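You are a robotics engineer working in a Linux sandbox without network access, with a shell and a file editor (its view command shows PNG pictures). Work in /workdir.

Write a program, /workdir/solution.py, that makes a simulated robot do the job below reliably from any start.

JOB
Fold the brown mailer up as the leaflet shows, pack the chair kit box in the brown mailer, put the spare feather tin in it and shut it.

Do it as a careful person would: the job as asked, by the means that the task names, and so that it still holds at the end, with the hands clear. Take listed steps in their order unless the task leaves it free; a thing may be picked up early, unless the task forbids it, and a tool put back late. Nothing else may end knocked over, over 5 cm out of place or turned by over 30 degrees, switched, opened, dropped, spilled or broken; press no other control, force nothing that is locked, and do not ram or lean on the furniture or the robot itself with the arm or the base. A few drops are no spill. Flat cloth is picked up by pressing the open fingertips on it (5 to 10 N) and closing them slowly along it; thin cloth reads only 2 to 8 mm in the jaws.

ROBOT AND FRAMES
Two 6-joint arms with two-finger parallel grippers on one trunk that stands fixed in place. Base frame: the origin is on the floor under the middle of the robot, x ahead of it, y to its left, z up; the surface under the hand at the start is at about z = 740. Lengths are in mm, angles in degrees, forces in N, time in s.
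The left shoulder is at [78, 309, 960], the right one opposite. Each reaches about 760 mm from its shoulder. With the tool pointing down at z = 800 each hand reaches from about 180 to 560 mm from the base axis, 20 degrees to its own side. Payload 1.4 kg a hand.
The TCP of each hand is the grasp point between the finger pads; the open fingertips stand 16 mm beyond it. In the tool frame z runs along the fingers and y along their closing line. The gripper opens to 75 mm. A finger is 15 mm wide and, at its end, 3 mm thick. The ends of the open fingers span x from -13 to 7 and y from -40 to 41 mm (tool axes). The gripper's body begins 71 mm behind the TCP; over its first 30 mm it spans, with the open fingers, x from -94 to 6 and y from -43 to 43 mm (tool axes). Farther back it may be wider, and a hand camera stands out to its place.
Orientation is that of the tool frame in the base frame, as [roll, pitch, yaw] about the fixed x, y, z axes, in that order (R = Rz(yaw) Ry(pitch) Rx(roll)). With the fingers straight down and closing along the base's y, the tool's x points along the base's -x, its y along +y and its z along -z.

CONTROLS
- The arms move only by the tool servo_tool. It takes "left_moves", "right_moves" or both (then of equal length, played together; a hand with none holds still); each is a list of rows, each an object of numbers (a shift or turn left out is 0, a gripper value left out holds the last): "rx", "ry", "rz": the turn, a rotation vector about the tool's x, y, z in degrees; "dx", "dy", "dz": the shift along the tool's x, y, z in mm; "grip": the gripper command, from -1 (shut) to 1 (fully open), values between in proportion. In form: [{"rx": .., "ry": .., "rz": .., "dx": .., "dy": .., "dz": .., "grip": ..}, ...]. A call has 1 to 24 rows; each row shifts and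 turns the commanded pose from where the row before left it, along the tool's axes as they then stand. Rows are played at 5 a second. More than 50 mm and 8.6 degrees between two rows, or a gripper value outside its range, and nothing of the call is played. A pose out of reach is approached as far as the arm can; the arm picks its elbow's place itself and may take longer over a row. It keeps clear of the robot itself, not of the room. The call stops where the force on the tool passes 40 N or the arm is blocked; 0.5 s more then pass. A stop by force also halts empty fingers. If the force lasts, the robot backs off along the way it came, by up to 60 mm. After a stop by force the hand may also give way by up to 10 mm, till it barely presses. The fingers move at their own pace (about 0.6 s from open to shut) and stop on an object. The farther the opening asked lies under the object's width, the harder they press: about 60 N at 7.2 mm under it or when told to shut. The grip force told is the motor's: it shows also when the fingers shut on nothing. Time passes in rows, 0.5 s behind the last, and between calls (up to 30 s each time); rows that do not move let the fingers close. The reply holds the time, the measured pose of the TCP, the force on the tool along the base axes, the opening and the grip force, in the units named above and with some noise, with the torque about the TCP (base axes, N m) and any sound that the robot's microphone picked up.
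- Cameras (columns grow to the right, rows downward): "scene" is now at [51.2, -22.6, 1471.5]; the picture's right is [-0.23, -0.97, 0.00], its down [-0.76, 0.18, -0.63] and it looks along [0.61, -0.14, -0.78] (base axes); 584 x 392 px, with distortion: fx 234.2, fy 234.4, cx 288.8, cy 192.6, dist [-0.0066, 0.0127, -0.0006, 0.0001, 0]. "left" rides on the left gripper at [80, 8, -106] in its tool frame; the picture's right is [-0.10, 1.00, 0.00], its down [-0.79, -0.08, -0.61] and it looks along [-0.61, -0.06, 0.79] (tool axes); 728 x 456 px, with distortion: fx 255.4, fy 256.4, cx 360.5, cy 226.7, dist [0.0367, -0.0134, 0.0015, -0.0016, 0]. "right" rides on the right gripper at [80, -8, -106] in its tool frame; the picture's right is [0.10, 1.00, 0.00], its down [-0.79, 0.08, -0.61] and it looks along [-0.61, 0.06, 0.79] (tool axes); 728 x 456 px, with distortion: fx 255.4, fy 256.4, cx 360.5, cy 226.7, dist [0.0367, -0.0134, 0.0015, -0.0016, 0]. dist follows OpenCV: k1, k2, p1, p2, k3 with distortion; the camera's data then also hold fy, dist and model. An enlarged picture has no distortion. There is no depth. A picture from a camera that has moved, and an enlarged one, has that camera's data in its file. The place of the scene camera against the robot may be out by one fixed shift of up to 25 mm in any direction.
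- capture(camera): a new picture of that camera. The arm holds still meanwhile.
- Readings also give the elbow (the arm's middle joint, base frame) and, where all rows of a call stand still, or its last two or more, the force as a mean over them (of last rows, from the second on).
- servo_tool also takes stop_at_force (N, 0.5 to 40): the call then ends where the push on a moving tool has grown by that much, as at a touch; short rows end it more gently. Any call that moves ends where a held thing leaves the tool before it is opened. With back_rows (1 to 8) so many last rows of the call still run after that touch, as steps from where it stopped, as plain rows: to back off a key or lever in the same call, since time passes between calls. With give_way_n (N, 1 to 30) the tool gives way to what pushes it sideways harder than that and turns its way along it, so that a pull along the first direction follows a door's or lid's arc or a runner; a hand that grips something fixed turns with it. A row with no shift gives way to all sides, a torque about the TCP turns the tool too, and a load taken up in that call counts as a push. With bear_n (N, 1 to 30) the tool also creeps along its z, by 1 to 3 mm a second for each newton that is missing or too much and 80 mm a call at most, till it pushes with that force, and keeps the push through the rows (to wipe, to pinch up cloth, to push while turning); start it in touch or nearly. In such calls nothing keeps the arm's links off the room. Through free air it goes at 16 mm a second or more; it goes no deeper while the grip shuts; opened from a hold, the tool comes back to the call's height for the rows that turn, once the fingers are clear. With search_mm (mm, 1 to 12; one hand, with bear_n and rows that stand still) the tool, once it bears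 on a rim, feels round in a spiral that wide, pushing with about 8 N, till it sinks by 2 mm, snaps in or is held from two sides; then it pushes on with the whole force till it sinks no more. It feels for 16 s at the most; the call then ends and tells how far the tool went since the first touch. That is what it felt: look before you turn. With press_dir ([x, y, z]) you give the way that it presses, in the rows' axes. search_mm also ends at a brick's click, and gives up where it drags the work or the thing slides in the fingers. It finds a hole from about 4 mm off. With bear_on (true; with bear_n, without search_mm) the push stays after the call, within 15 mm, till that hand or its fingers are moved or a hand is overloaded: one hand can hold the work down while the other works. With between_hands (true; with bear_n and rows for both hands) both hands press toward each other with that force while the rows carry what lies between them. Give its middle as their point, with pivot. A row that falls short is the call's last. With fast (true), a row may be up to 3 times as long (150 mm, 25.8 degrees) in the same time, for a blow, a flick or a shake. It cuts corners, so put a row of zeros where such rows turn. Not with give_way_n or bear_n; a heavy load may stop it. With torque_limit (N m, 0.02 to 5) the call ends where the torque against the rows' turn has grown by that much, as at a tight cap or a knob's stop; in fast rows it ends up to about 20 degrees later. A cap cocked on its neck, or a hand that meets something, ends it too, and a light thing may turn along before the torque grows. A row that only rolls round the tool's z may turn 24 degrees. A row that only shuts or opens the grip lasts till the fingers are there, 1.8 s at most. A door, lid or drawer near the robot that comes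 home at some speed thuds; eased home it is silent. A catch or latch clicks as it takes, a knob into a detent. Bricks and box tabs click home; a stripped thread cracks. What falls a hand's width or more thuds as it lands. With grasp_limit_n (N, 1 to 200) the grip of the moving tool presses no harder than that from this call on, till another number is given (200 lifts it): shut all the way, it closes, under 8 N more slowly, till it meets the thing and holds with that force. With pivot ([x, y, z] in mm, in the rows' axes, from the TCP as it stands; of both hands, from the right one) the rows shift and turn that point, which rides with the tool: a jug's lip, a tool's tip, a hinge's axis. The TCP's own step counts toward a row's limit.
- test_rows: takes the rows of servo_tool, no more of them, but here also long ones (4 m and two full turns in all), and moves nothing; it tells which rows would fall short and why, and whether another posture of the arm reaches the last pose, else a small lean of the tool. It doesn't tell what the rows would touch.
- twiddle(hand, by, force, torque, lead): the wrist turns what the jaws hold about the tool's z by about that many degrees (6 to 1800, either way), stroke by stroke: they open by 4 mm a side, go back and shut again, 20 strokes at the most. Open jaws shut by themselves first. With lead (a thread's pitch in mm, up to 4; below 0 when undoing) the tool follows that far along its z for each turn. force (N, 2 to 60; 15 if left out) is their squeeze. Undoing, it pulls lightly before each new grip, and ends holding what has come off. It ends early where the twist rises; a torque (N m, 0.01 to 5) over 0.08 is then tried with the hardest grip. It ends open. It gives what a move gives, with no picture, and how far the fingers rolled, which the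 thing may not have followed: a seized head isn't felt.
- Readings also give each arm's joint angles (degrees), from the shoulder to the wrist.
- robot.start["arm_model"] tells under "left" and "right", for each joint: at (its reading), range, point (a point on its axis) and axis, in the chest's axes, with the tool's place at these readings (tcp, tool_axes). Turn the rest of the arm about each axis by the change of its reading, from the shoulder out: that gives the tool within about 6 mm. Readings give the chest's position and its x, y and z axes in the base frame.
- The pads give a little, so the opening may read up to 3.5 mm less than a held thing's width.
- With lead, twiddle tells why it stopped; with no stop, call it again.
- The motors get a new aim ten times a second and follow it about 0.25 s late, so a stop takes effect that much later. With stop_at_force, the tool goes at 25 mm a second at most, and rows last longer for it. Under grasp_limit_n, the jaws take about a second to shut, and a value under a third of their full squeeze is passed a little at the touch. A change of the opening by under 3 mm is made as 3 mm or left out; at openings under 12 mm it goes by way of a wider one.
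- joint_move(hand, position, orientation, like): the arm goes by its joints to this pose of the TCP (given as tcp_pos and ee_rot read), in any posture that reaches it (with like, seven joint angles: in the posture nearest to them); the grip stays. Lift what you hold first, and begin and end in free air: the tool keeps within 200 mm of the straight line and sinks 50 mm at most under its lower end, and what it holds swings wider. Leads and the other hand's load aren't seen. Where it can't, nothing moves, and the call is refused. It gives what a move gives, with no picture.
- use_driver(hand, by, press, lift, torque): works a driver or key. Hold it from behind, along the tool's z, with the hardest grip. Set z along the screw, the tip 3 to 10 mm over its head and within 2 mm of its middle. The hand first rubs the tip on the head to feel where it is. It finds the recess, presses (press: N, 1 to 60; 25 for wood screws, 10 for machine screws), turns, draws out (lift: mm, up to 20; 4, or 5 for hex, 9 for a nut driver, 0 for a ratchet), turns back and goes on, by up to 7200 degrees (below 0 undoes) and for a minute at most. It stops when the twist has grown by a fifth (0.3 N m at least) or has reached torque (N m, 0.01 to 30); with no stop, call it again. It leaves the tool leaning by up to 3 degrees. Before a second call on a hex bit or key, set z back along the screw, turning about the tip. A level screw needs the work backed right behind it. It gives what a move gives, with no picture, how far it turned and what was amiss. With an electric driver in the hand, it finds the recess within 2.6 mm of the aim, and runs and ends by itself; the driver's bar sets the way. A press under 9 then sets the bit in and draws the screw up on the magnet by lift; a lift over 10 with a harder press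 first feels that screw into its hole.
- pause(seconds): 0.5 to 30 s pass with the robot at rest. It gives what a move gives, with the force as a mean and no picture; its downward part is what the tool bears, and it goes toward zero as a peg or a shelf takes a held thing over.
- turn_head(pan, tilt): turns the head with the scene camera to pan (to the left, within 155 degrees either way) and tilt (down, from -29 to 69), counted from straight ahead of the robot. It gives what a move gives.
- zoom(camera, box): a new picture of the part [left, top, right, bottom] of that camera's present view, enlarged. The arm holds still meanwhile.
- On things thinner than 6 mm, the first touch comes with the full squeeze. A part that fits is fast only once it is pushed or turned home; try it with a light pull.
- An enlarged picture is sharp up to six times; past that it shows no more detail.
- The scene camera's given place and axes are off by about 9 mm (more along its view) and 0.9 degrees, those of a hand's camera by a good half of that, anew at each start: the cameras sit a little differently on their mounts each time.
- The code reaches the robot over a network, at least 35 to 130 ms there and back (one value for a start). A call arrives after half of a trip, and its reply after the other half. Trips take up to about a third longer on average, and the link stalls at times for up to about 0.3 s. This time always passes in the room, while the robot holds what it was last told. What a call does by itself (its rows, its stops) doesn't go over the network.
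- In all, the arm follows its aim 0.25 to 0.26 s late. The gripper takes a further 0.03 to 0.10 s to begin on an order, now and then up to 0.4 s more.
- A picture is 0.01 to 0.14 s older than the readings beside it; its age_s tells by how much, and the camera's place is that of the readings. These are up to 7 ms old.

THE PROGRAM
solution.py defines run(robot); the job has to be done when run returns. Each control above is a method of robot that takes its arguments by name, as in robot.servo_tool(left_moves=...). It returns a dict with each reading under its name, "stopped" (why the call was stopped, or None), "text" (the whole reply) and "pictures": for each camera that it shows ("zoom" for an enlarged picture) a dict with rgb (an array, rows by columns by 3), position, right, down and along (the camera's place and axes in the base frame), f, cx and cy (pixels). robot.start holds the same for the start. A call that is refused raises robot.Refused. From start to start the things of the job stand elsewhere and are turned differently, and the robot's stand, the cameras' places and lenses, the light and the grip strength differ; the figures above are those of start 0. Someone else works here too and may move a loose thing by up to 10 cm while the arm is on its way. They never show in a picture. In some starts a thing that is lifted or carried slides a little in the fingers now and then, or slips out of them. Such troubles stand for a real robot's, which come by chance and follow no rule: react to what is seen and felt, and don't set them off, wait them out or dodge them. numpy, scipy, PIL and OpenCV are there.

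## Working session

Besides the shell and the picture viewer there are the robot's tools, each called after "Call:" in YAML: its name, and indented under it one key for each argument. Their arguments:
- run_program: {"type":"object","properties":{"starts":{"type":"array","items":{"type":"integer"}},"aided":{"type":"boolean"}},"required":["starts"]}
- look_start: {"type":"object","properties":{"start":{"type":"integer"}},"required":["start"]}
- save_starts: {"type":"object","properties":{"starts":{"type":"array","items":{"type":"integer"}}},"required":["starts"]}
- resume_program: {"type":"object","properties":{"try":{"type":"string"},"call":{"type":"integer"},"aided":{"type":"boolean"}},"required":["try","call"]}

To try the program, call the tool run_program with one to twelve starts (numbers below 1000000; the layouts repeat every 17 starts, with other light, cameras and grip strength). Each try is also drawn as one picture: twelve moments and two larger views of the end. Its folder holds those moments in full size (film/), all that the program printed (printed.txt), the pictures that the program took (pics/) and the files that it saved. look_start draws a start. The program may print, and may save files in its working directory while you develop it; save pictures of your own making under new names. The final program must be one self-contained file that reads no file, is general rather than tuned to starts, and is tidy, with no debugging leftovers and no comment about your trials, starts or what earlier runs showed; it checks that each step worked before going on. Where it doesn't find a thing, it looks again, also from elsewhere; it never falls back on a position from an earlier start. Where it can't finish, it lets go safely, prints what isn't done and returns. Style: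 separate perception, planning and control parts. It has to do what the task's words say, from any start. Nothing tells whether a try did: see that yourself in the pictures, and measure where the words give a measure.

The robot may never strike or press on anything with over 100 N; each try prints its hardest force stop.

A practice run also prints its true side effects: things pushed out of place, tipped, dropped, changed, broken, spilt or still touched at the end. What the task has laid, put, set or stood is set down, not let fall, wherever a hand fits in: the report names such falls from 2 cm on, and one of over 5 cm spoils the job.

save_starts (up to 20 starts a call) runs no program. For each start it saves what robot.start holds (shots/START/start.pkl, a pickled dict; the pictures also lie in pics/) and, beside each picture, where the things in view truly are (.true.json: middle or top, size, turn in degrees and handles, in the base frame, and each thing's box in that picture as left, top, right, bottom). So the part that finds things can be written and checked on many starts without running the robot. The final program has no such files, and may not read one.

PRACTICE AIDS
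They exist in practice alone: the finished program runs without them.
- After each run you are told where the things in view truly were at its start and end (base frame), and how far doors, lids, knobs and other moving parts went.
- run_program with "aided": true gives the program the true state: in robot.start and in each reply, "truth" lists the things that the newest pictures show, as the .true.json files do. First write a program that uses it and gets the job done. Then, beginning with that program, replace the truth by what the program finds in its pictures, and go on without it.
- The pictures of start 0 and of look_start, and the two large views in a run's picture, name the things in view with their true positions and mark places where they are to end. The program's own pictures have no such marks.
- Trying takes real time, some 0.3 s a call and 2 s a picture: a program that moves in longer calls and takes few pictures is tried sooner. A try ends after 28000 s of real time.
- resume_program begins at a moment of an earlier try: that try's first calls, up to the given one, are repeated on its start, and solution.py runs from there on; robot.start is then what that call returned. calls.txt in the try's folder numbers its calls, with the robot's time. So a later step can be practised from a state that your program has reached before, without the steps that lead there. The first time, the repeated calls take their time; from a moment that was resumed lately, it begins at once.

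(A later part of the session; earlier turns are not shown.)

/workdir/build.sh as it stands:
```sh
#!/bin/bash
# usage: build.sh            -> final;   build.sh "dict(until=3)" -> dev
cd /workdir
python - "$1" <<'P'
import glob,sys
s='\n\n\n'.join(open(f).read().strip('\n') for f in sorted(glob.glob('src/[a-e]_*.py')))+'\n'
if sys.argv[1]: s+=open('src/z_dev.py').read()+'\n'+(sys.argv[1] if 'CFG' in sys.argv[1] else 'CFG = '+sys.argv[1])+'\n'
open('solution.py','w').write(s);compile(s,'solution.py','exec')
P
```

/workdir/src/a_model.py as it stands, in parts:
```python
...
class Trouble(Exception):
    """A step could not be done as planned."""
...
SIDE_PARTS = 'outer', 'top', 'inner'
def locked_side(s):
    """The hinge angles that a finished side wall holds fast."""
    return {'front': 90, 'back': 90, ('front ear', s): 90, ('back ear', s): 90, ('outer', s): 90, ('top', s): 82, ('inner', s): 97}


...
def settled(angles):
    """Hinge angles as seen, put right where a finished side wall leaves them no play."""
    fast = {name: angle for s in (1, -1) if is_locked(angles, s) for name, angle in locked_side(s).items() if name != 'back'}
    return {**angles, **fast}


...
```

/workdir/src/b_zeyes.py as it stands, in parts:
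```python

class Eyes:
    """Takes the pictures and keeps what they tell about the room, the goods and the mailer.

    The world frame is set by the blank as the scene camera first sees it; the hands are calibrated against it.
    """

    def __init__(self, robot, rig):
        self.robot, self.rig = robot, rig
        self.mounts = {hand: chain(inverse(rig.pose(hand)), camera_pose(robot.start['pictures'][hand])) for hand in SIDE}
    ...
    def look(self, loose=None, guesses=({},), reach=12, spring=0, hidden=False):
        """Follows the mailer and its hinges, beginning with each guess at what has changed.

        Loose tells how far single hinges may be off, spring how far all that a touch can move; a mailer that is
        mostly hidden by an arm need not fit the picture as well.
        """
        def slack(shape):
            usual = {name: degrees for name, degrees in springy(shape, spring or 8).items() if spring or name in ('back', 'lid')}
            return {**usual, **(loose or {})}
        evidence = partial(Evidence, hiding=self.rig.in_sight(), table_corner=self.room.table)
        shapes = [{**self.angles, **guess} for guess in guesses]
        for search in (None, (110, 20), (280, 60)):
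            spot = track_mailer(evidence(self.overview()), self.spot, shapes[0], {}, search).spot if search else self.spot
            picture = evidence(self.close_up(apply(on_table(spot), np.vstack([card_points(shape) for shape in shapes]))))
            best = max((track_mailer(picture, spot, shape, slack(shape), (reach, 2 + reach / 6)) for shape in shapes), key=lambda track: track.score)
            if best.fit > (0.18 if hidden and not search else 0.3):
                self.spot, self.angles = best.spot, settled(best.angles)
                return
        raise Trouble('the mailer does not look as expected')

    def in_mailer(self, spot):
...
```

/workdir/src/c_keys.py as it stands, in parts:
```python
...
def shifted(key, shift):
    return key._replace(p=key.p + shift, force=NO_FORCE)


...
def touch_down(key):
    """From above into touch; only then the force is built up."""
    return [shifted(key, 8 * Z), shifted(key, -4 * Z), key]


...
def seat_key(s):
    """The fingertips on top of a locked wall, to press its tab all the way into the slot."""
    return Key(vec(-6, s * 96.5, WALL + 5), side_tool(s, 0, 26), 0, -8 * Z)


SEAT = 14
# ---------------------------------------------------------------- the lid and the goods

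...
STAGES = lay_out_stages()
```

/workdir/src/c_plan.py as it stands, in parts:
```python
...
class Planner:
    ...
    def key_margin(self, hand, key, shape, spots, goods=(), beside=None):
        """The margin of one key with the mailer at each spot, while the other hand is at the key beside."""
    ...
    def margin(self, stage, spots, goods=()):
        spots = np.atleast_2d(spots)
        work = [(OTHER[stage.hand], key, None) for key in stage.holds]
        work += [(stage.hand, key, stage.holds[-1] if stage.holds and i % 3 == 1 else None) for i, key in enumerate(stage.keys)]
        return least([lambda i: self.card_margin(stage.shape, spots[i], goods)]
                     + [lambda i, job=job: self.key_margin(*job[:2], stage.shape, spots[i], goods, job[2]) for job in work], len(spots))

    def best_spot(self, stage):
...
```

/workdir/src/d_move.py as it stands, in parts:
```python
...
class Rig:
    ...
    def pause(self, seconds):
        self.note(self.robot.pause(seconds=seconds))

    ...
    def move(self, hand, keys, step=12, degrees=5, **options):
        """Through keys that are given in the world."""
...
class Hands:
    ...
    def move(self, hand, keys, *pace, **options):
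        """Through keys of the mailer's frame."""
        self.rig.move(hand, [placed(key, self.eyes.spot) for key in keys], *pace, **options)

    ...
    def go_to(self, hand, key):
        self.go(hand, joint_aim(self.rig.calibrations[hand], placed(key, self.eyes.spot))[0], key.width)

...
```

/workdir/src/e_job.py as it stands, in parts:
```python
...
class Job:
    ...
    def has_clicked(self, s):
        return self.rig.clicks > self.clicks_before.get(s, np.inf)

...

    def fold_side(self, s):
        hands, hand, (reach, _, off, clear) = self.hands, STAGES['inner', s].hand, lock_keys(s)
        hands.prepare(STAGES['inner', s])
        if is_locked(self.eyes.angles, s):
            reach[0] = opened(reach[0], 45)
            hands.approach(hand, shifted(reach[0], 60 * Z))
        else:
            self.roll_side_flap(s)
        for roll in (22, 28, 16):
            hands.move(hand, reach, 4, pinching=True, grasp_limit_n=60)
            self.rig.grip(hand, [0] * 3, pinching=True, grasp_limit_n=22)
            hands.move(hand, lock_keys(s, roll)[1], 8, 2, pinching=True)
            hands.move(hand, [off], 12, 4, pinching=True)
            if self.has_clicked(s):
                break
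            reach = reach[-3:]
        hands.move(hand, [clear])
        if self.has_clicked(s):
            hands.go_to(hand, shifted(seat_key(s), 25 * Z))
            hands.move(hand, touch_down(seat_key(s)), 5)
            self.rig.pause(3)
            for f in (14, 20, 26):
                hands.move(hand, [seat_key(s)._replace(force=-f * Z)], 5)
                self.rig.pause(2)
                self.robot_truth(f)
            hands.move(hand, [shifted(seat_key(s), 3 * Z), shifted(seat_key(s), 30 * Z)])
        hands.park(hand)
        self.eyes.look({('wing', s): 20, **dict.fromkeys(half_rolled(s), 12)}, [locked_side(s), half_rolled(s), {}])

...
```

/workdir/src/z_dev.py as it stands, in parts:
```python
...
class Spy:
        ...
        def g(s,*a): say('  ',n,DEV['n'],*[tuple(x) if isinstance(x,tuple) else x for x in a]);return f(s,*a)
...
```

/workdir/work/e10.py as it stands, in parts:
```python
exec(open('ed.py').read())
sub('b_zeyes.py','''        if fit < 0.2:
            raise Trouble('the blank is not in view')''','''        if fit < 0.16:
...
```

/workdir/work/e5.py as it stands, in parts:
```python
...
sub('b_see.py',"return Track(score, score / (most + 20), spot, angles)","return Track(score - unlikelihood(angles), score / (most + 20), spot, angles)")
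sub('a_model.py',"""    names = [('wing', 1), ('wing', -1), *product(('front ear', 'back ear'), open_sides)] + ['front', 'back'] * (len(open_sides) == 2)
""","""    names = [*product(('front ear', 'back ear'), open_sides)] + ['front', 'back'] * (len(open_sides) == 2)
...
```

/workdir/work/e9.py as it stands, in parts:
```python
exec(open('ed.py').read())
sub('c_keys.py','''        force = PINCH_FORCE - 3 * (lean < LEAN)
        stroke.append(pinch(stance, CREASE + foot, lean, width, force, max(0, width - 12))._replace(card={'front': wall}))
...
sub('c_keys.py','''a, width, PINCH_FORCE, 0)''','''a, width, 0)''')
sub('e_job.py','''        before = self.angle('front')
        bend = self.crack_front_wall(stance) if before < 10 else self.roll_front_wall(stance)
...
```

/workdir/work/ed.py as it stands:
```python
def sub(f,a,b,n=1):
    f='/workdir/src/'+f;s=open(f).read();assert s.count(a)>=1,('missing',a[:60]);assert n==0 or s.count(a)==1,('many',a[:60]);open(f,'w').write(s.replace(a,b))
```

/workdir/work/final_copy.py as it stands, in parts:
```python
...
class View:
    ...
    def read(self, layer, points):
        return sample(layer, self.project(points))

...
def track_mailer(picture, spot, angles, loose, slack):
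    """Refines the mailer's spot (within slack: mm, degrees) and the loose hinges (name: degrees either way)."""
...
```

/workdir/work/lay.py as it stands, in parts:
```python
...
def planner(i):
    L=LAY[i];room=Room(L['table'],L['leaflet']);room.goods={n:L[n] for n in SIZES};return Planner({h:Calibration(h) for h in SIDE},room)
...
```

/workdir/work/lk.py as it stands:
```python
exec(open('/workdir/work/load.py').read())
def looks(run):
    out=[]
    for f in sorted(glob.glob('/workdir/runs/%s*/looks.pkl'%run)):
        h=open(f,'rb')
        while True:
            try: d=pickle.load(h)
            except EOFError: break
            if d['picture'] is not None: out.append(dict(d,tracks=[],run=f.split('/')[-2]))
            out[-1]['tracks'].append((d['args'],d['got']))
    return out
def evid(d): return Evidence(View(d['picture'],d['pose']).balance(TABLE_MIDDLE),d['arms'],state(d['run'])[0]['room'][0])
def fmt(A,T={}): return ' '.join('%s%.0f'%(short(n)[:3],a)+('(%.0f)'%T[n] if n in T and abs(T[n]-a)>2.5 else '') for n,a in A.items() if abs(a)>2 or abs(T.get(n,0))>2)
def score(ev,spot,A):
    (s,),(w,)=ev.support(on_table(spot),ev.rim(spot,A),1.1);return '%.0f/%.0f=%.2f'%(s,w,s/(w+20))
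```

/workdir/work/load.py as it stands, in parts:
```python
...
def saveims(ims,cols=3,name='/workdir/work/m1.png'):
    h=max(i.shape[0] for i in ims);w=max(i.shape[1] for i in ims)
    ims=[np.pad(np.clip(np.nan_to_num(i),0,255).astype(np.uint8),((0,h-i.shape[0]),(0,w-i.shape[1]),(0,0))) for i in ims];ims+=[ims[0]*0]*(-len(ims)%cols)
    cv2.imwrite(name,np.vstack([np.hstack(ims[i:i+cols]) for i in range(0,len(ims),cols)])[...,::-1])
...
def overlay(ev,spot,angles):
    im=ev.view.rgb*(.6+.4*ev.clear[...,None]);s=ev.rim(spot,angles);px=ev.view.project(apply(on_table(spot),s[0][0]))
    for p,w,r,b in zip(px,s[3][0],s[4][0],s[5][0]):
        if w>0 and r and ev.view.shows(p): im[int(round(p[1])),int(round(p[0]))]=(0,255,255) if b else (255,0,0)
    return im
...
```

Call:
resume_program:
  try: "122_start109"
  call: 161
  aided: true

```text
start 109: the program ran to its end; ended at 440 s after 36 calls; force stops 0; side effects: mailer front is still touched; picture: runs/124_start109/film.png
truly, at the start (base frame, mm): brown mailer middle [408.0, -96.0, 741.0], turned -89.0 degrees; chair kit box middle [422.0, 315.0, 751.0], turned 169.0 degrees; brown mailer inside top [412.0, -96.0, 743.0], turned -89.0 degrees; spare feather tin middle [489.0, 209.0, 749.0], turned 166.0 degrees; brown mailer right inner wall middle [410.0, -303.0, 741.0], turned to -0.0 degrees (shut 90.0, open 0.0); brown mailer right wall top middle [410.0, -268.0, 741.0], turned to -0.0 degrees (shut 90.0, open 0.0); brown mailer right outer wall middle [410.0, -232.0, 741.0], turned to -0.0 degrees (shut 90.0, open 0.0); brown mailer right front ear middle [327.0, -219.0, 741.0], turned to -0.0 degrees (shut 90.0, open 0.0); brown mailer right back ear middle [492.0,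 -218.0, 741.0], turned to 0.0 degrees (shut 90.0, open 0.0); brown mailer right lid wing middle [576.0, -210.0, 741.0], turned to 0.0 degrees (shut 90.0, open 0.0); brown mailer front wall middle [325.0, -97.0, 741.0], turned to 0.0 degrees (shut 90.0, open 0.0)
truly, at the end (base frame, mm): brown mailer middle [366.0, -122.0, 741.0], turned -91.0 degrees; brown mailer inside top [370.0, -123.0, 743.0], turned -91.0 degrees; brown mailer left front ear middle [317.0, 1.0, 773.0], turned to 0.1 degrees (shut 90.0, open 0.0); brown mailer front wall middle [315.0, -122.0, 774.0], turned to 90.3 degrees (shut 90.0, open 0.0); brown mailer left outer wall middle [369.0, 14.0, 742.0], turned to 0.6 degrees (shut 90.0, open 0.0); brown mailer back wall middle [418.0, -123.0, 774.0], turned to 89.8 degrees (shut 90.0, open 0.0); brown mailer left wall top middle [369.0, 49.0, 742.0], turned to 0.8 degrees (shut 90.0, open 0.0); brown mailer left back ear middle [432.0, -4.0, 773.0], turned to -31.6 degrees (shut 90.0, open 0.0); brown mailer left lid wing middle [421.0, -7.0, 856.0], turned to 0.6 degrees (shut 90.0, open 0.0); brown mailer lid middle [420.0, -123.0, 856.0], turned to -1.5 degrees (shut 90.0, open 0.0); brown mailer left inner wall middle [370.0, 84.0, 743.0], turned to 0.2 degrees (shut 90.0, open 0.0); brown mailer right inner wall middle [365.0, -219.0, 774.0], turned to 84.6 degrees (shut 90.0, open 0.0); brown mailer right wall top middle [365.0, -223.0, 806.0], turned to 94.7 degrees (shut 90.0, open 0.0); brown mailer right outer wall middle [365.0, -226.0, 774.0], turned to 89.6 degrees (shut 90.0, open 0.0); brown mailer right back ear middle [394.0, -223.0, 773.0], turned to 89.5 degrees (shut 90.0, open 0.0); brown mailer tuck flap middle [422.0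, -123.0, 935.0], turned to 0.5 degrees (shut 90.0, open 0.0)
truly, parts that move: brown mailer right inner wall turns from 90 (shut) to 0 (open) degrees: -0 at the start, -0 to 110.3 on the way, 84.6 at the end; brown mailer right wall top turns from 90 (shut) to 0 (open) degrees: -0 at the start, -0 to 98 on the way, 94.7 at the end; brown mailer right outer wall turns from 90 (shut) to 0 (open) degrees: -0 at the start, -0 to 90.4 on the way, 89.6 at the end; brown mailer right front ear turns from 90 (shut) to 0 (open) degrees: -0 at the start, -0 to 90 on the way, 89.5 at the end; brown mailer right back ear turns from 90 (shut) to 0 (open) degrees: 0 at the start, 0 to 90 on the way, 89.5 at the end; brown mailer right lid wing turns from 90 (shut) to 0 (open) degrees: 0 at the start, 0 to 0.6 on the way, 0.6 at the end; brown mailer front wall turns from 90 (shut) to 0 (open) degrees: 0 at the start, 0 to 90.5 on the way, 90.3 at the end; brown mailer left front ear turns from 90 (shut) to 0 (open) degrees: 0 at the start, 0 to 0.1 on the way, 0.1 at the end
6 GAVE UP until
```

```bash
cd /workdir; tail -32 runs/124_start109/dev.txt | cut -c1-170
```

```text
  163 set_back_wall_upright r 11 tip [55 -88 50] lead [-11 1 1] 2.5 F [9 -2 -2] w 0.0
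  165 set_back_wall_upright r 6 tip [79 -115 86] lead [-0 -0 -2] 0.2 F [-6 2 -0] w 0.0
 look 166 0.55:134/0.55:126 [364 -131 -2] e[-0.1 0.5 1.1] fr90 ba89(92) li4(0) tu2? lbe-32 lw6(1) rfe89 rbe90 rw5(1)
  167 approach r 6 tip [-8 -261 24] lead [-0 -1 -0] 0.5 F [-2 2 1] w 0.0
  168 roll_side_flap l 7 tip [-53 69 45] lead [0 -3 5] 1.0 F [-0 1 -0] w 2.3
  169 roll_side_flap r 7 tip [-10 -221 9] lead [2 0 0] 0.5 F [1 -3 -2] w 0.0
  170 roll_side_flap l 8 tip [-52 65 32] lead [-12 12 -23] 3.6 F [-2 4 10] w 2.3
 look 171 0.56:141 [365 -126 -1] e[-0.4 0.7 0.7] fr90 ba88 li4(0) tu2? lbe-32 lw6(1) rfe89 rbe90 ro8(6) rt0(4) ri0(3) rw5?
 >> 173 stopped in row 14 (right hand): the held thing left the tool; the commanded pose is now the measured one
  174 roll_side_flap l 3 tip [-52 61 32] lead [-12 12 -23] 3.5 F [-2 5 10] w 2.3
  175 roll_side_flap r 38 tip [-9 -94 42] lead [-5 3 -5] 1.4 F [-3 -2 6] w 22.6
  176 fold_side r 14 tip [4 -101 16] lead [-2 0 -1] 0.6 F [-0 2 -1] w 9.0
  177 fold_side r 3 tip [2 -101 15] lead [0 1 0] 0.3 F [-1 0 0] w 8.7
 >> 178 heard: click
  178 fold_side r 13 tip [4 -106 14] lead [-1 -5 -0] 5.4 F [-3 -5 4] w 22.6
  179 fold_side r 4 tip [-5 -98 30] lead [2 0 0] 2.4 F [1 0 -1] w 39.7
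  180 fold_side r 4 tip [-13 -101 89] lead [2 3 1] 2.6 F [-3 -1 -1] w 39.7
 anchor 181 right [-0.5 -0.2 0.2] None
  182 fold_side r 2 tip [-6 -95 95] lead [-0 -1 -0] 0.2 F [4 2 1] w 15.7
  183 fold_side r 11 tip [-6 -96 68] lead [-24 -9 -16] 5.7 F [-0 1 8] w 0.0
  185 fold_side r 4 tip [-8 -95 67] lead [-42 -16 -26] 9.6 F [1 -0 12] w 0.0
seat 14 {'rt': 94.7, 'ri': 84.6, 'ro': 89.6}
  188 fold_side r 4 tip [-9 -96 65] lead [-61 -21 -35] 13.6 F [-1 1 20] w 0.0
seat 20 {'rt': 94.8, 'ri': 84.5, 'ro': 89.6}
  191 fold_side r 4 tip [-13 -98 60] lead [-76 -26 -38] 16.5 F [-0 1 23] w 0.0
seat 26 {'rt': 94.9, 'ri': 84.5, 'ro': 89.6}
  194 fold_side r 9 tip [-7 -96 97] lead [1 -0 3] 0.4 F [-0 1 -2] w 0.0
  195 park r 11 tip [-118 -428 298] lead [2 -2 -2] 0.2 F [-3 5 -5] w 0.0
  196 park r 2 tip [-142 -393 244] lead [-1 1 -2] 0.2 F [3 -5 2] w 0.0
 look 197 0.45:101/0.07:14/0.03:5 [366 -126 -1] e[1 0.7 0.7] fr90 ba87 li3(-2) tu2 lbe-32 lw6(1) rfe90? rbe90 ro90 rt82(95) ri97(85) rw7?
GAVE UP until
END 197 440.1 real 98 [366 -126 -1] e[1 0.7 0.7] fr90 ba87 li3(-2) tu2 lbe-32 lw6(1) rfe90? rbe90 ro90 rt82(95) ri97(85) rw7?
```

```bash
cd /workdir/work; cat > t.py <<'E'
exec(open('ed.py').read())
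sub('e_job.py','''        if self.has_clicked(s):
            hands.go_to(hand, shifted(seat_key(s), 25 * Z))
            hands.move(hand, touch_down(seat_key(s)), 5)
            self.rig.pause(3)
            for f in (14, 20, 26):
                hands.move(hand, [seat_key(s)._replace(force=-f * Z)], 5)
                self.rig.pause(2)
                self.robot_truth(f)
            hands.move(hand, [shifted(seat_key(s), 3 * Z), shifted(seat_key(s), 30 * Z)])
''','''        if self.has_clicked(s):
            self.press_tab_home(hand, seat_key(s))
''')
sub('e_job.py','''    def fold_side(self, s):''','''    def press_tab_home(self, hand, seat):
        self.hands.go_to(hand, shifted(seat, 25 * Z))
        self.hands.move(hand, [shifted(seat, 25 * Z)] + touch_down(seat), 5)
        self.rig.pause(2)
        self.hands.move(hand, [shifted(seat, 3 * Z), shifted(seat, 30 * Z)])

    def fold_side(self, s):''')
sub('c_keys.py','''0, -8 * Z)


SEAT = 14
''','''0, -12 * Z)


''')
sub('a_model.py','''    return {'front': 90, 'back': 90, ('front ear', s): 90, ('back ear', s): 90, ('outer', s): 90, ('top', s): 82, ('inner', s): 97}''',
'''    return dict.fromkeys(['front', 'back', *product(('front ear', 'back ear', *SIDE_PARTS), [s])], 90)''')
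E
python t.py; cat > t.py <<'E'
exec(open('lk.py').read());exec(open('lay.py').read())
for i in (0,2,3,11,12,15):
    P=planner(i);o=[]
    for s in (-1,1):
        st=STAGES['inner',s];b=P.best_spot(st);o.append('%s m%.0f seat %s'%(b,P.margin(st,b)[0],[round(P.key_margin(st.hand,k,{**st.shape,**locked_side(s)},b[None],(),st.holds[-1])[0]) for k in (seat_key(s),shifted(seat_key(s),25*Z))]))
    print(i,*o)
E
timeout 400 python t.py
```

```text
0 [ 367. -136.    0.] m4 seat [28, 29] [ 372. -135.    2.] m10 seat [27, 27]
2 [ 367. -136.    0.] m4 seat [28, 29] [ 372. -135.    2.] m10 seat [27, 27]
3 [ 367. -119.    2.] m4 seat [29, 29] [ 372. -135.    2.] m10 seat [27, 27]
11 [ 353. -148.    0.] m4 seat [19, 29] [ 363. -212.    0.] m10 seat [23, 27]
12 [ 353. -148.    0.] m4 seat [19, 29] [ 366. -197.    2.] m10 seat [23, 27]
15 [ 353. -148.    0.] m4 seat [19, 29] [ 377. -158.    5.] m10 seat [27, 27]
```

```bash
cd /workdir/work; cat > t.py <<'E'
exec(open('lk.py').read())
ims=[]
for run,n in (('122_start113',230),('122_start114',373),('122_start118',145),('122_start114',283)):
    d=[d for d in looks(run) if d['n']>=n][0];ev=evid(d);g=max(d['tracks'],key=lambda t:t[1][0])[1];print(run,d['n'],g[:2],fmt(g[3],d['ta']));ims.append(overlay(ev,g[2],g[3]))
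saveims(ims,2)
E
timeout 300 python t.py
```

```text
122_start113 230 (np.float64(37.956116011454135), np.float64(0.20075074627421352)) fro90 bac91 lid5(0) lbe-34(-30) rbe90 lw4(-1) rfe90 rw5 ro89 rt83(80) ri97
122_start114 373 (np.float64(96.09690720407175), np.float64(0.3004572035891621)) fro90 bac91 lid85 lbe90 rbe90 tuc88 lfe90 lw90 rfe90 rw90 ro90 rt82 ri97 lo90 lt82 li97
122_start118 145 (np.float64(65.01797904115818), np.float64(0.3153222388194398)) fro71(74) bac10(2)
122_start114 283 (np.float64(86.8243541629663), np.float64(0.33192124478247037)) fro90 bac90 lid2 lbe90 rbe90 lfe90 lw7 rfe90 rw2 ro90 rt82 ri97 lo91 lt79 li98
```

View /workdir/work/m1.png

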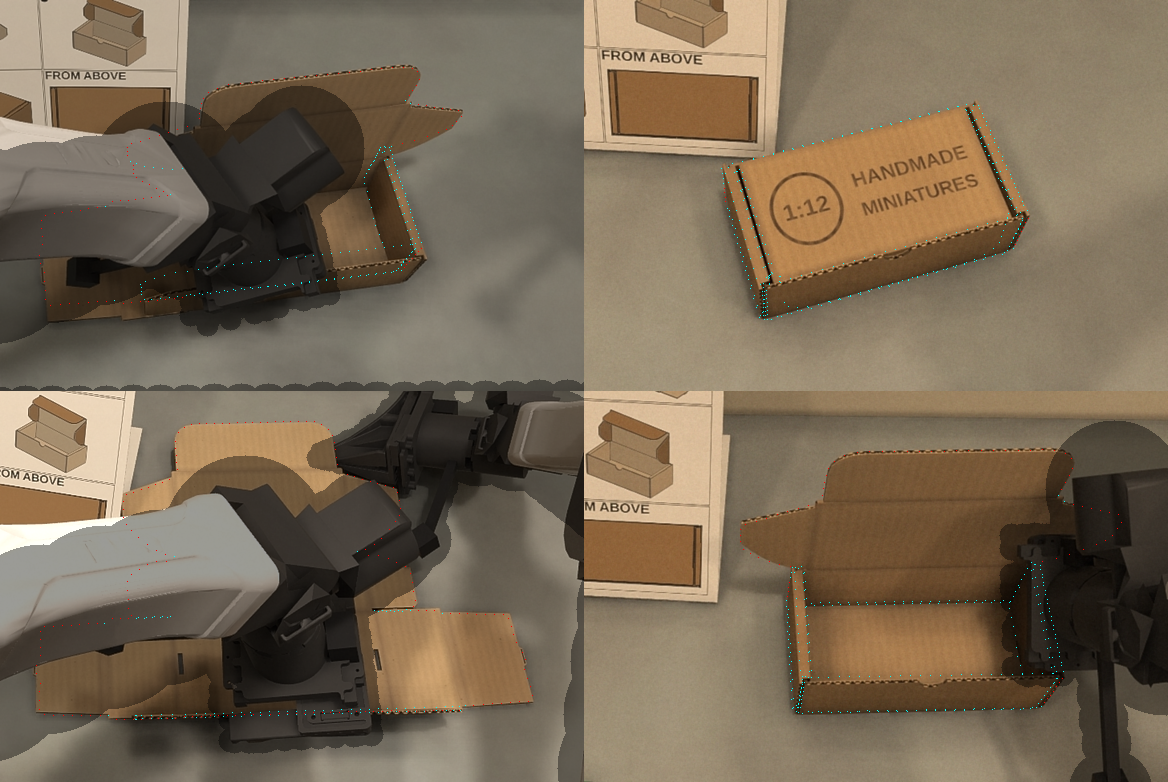

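```bash
cd /workdir/work; cat > t.py <<'E'
exec(open('ed.py').read())
sub('b_zeyes.py','''        Loose tells how far single hinges may be off, spring how far all that a touch can move; a mailer that is
        mostly hidden by an arm need not fit the picture as well.
''','''        Loose tells how far single hinges may be off, spring how far all that a touch can move. A poor fit at the old
        place counts only if the mailer is mostly hidden by an arm, or is not found anywhere else.
''')
sub('b_zeyes.py','''        shapes = [{**self.angles, **guess} for guess in guesses]
''','''        shapes, tracks = [{**self.angles, **guess} for guess in guesses], []
''')
sub('b_zeyes.py','''            best = max((track_mailer(picture, spot, shape, slack(shape), (reach, 2 + reach / 6)) for shape in shapes), key=lambda track: track.score)
            if best.fit > (0.18 if hidden and not search else 0.3):
                self.spot, self.angles = best.spot, settled(best.angles)
                return
        raise Trouble('the mailer does not look as expected')
''','''            tracks.append(max((track_mailer(picture, spot, shape, slack(shape), (reach, 2 + reach / 6)) for shape in shapes),
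                              key=lambda track: track.score))
            if tracks[-1].fit > GOOD_FIT or hidden and tracks[0].fit > POOR_FIT:
                break
        best = tracks[-1] if tracks[-1].fit > GOOD_FIT else tracks[0]
        if best.fit <= POOR_FIT:
            raise Trouble('the mailer does not look as expected')
        self.spot, self.angles = best.spot, settled(best.angles)
''')
sub('b_zeyes.py','''class Eyes:''','''GOOD_FIT, POOR_FIT = 0.3, 0.18


class Eyes:''')
E
python t.py; cd ..; grep -H "MOVED\|has moved\|not where it was\|not in the fingers" runs/1[012]*/dev.txt | sed 's/runs\///; s/\/dev.txt//' | cut -c1-150 | awk -F: '{c[$1]++; if(c[$1]<=3) print}' | head -50
```

```text
100_start19: MOVED 214 spare feather tin [234 107 749] [19 187 29]
100_start19: MOVED 215 spare feather tin [253 294 778] [-2 1 -12]
100_start19: MOVED 216 spare feather tin [251 295 766] [1 0 -17]
101_start19: MOVED 245 chair kit box [374 238 751] [-2 1 0]
101_start19: MOVED 246 chair kit box [372 239 751] [19 57 29]
101_start19: MOVED 247 chair kit box [391 296 780] [0 1 -13]
103_start17: MOVED 139 spare feather tin [347 88 749] [4 168 0]
103_start18: MOVED 180 spare feather tin [430 114 749] [5 1 0]
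103_start18: MOVED 199 spare feather tin [435 115 749] [-82 141 0]
104_start17: MOVED 298 chair kit box [512 184 751] [-163 -304 0]
105_start17: MOVED 293 chair kit box [512 184 751] [-28 94 0]
105_start17: MOVED 331 chair kit box [484 278 751] [-136 -402 3]
105_start17: MOVED 331 spare feather tin [351 256 749] [-43 -312 3]
106_start37: MOVED 206 spare feather tin [278 143 749] [-21 48 0]
106_start45: MOVED 167 chair kit box [356 214 751] [-13 96 0]
106_start45: MOVED 167 spare feather tin [349 -27 749] [-80 221 0]
107_start34: MOVED 119 spare feather tin [347 88 749] [11 171 0]
107_start35: MOVED 150 spare feather tin [430 114 749] [-90 164 0]
107_start35: MOVED 310 chair kit box [481 236 751] [-102 -343 3]
107_start35: MOVED 310 spare feather tin [340 278 749] [-4 -320 3]
107_start36:TROUBLE 245 the tin is not in the fingers ['prepare', 'g', 'set_aside', 'transfer', 'transfer', 'pick_up']
107_start36: MOVED 246 chair kit box [374 238 751] [-18 80 0]
107_start36: MOVED 246 spare feather tin [234 107 749] [-18 -79 0]
107_start38: MOVED 129 chair kit box [295 55 751] [18 264 0]
108_start40: MOVED 128 chair kit box [381 185 751] [71 115 0]
108_start40: MOVED 150 spare feather tin [475 -39 749] [2 239 0]
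108_start40: MOVED 326 chair kit box [452 300 751] [-73 -405 3]
108_start51: MOVED 138 spare feather tin [347 88 749] [15 168 0]
108_start53: MOVED 248 chair kit box [374 238 751] [-18 79 0]
108_start53: MOVED 248 spare feather tin [234 107 749] [49 92 0]
108_start53: MOVED 338 chair kit box [356 317 751] [11 -428 3]
109_start41: MOVED 300 chair kit box [422 315 751] [-53 -420 3]
109_start41: MOVED 300 spare feather tin [489 209 749] [-166 -247 3]
109_start41: MOVED 306 chair kit box [369 -105 754] [-11 13 0]
109_start42: MOVED 166 spare feather tin [362 133 749] [-17 142 0]
109_start42: MOVED 338 chair kit box [488 302 751] [-104 -411 3]
109_start42: MOVED 338 spare feather tin [345 275 749] [-3 -319 3]
109_start43:TROUBLE 49 the blank has moved, or was seen too seldom ['calibrate']
109_start43:TROUBLE 234 the tin is not in the fingers ['prepare', 'g', 'set_aside', 'transfer', 'transfer', 'pick_up']
109_start43: MOVED 235 chair kit box [432 157 751] [-90 162 0]
109_start44: MOVED 138 spare feather tin [385 109 749] [-40 170 0]
109_start44: MOVED 237 chair kit box [488 100 751] [9 182 0]
109_start44: MOVED 366 chair kit box [497 282 751] [-112 -386 3]
109_start46: MOVED 146 spare feather tin [364 66 749] [-19 209 0]
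109_start46:TROUBLE 317 the tin is not in the fingers ['transfer', 'transfer', 'pick_up']
109_start46: MOVED 318 chair kit box [233 151 751] [141 -260 3]
109_start51: MOVED 158 spare feather tin [347 88 749] [15 168 0]
109_start51: MOVED 321 chair kit box [512 184 751] [-136 -300 3]
109_start51: MOVED 321 spare feather tin [362 256 749] [-28 -305 3]
111_start43:TROUBLE 49 the blank has moved, or was seen too seldom ['calibrate']
```

```bash
cd /workdir; ./build.sh "dict(fails=12)"
```

```text
(no output)
```

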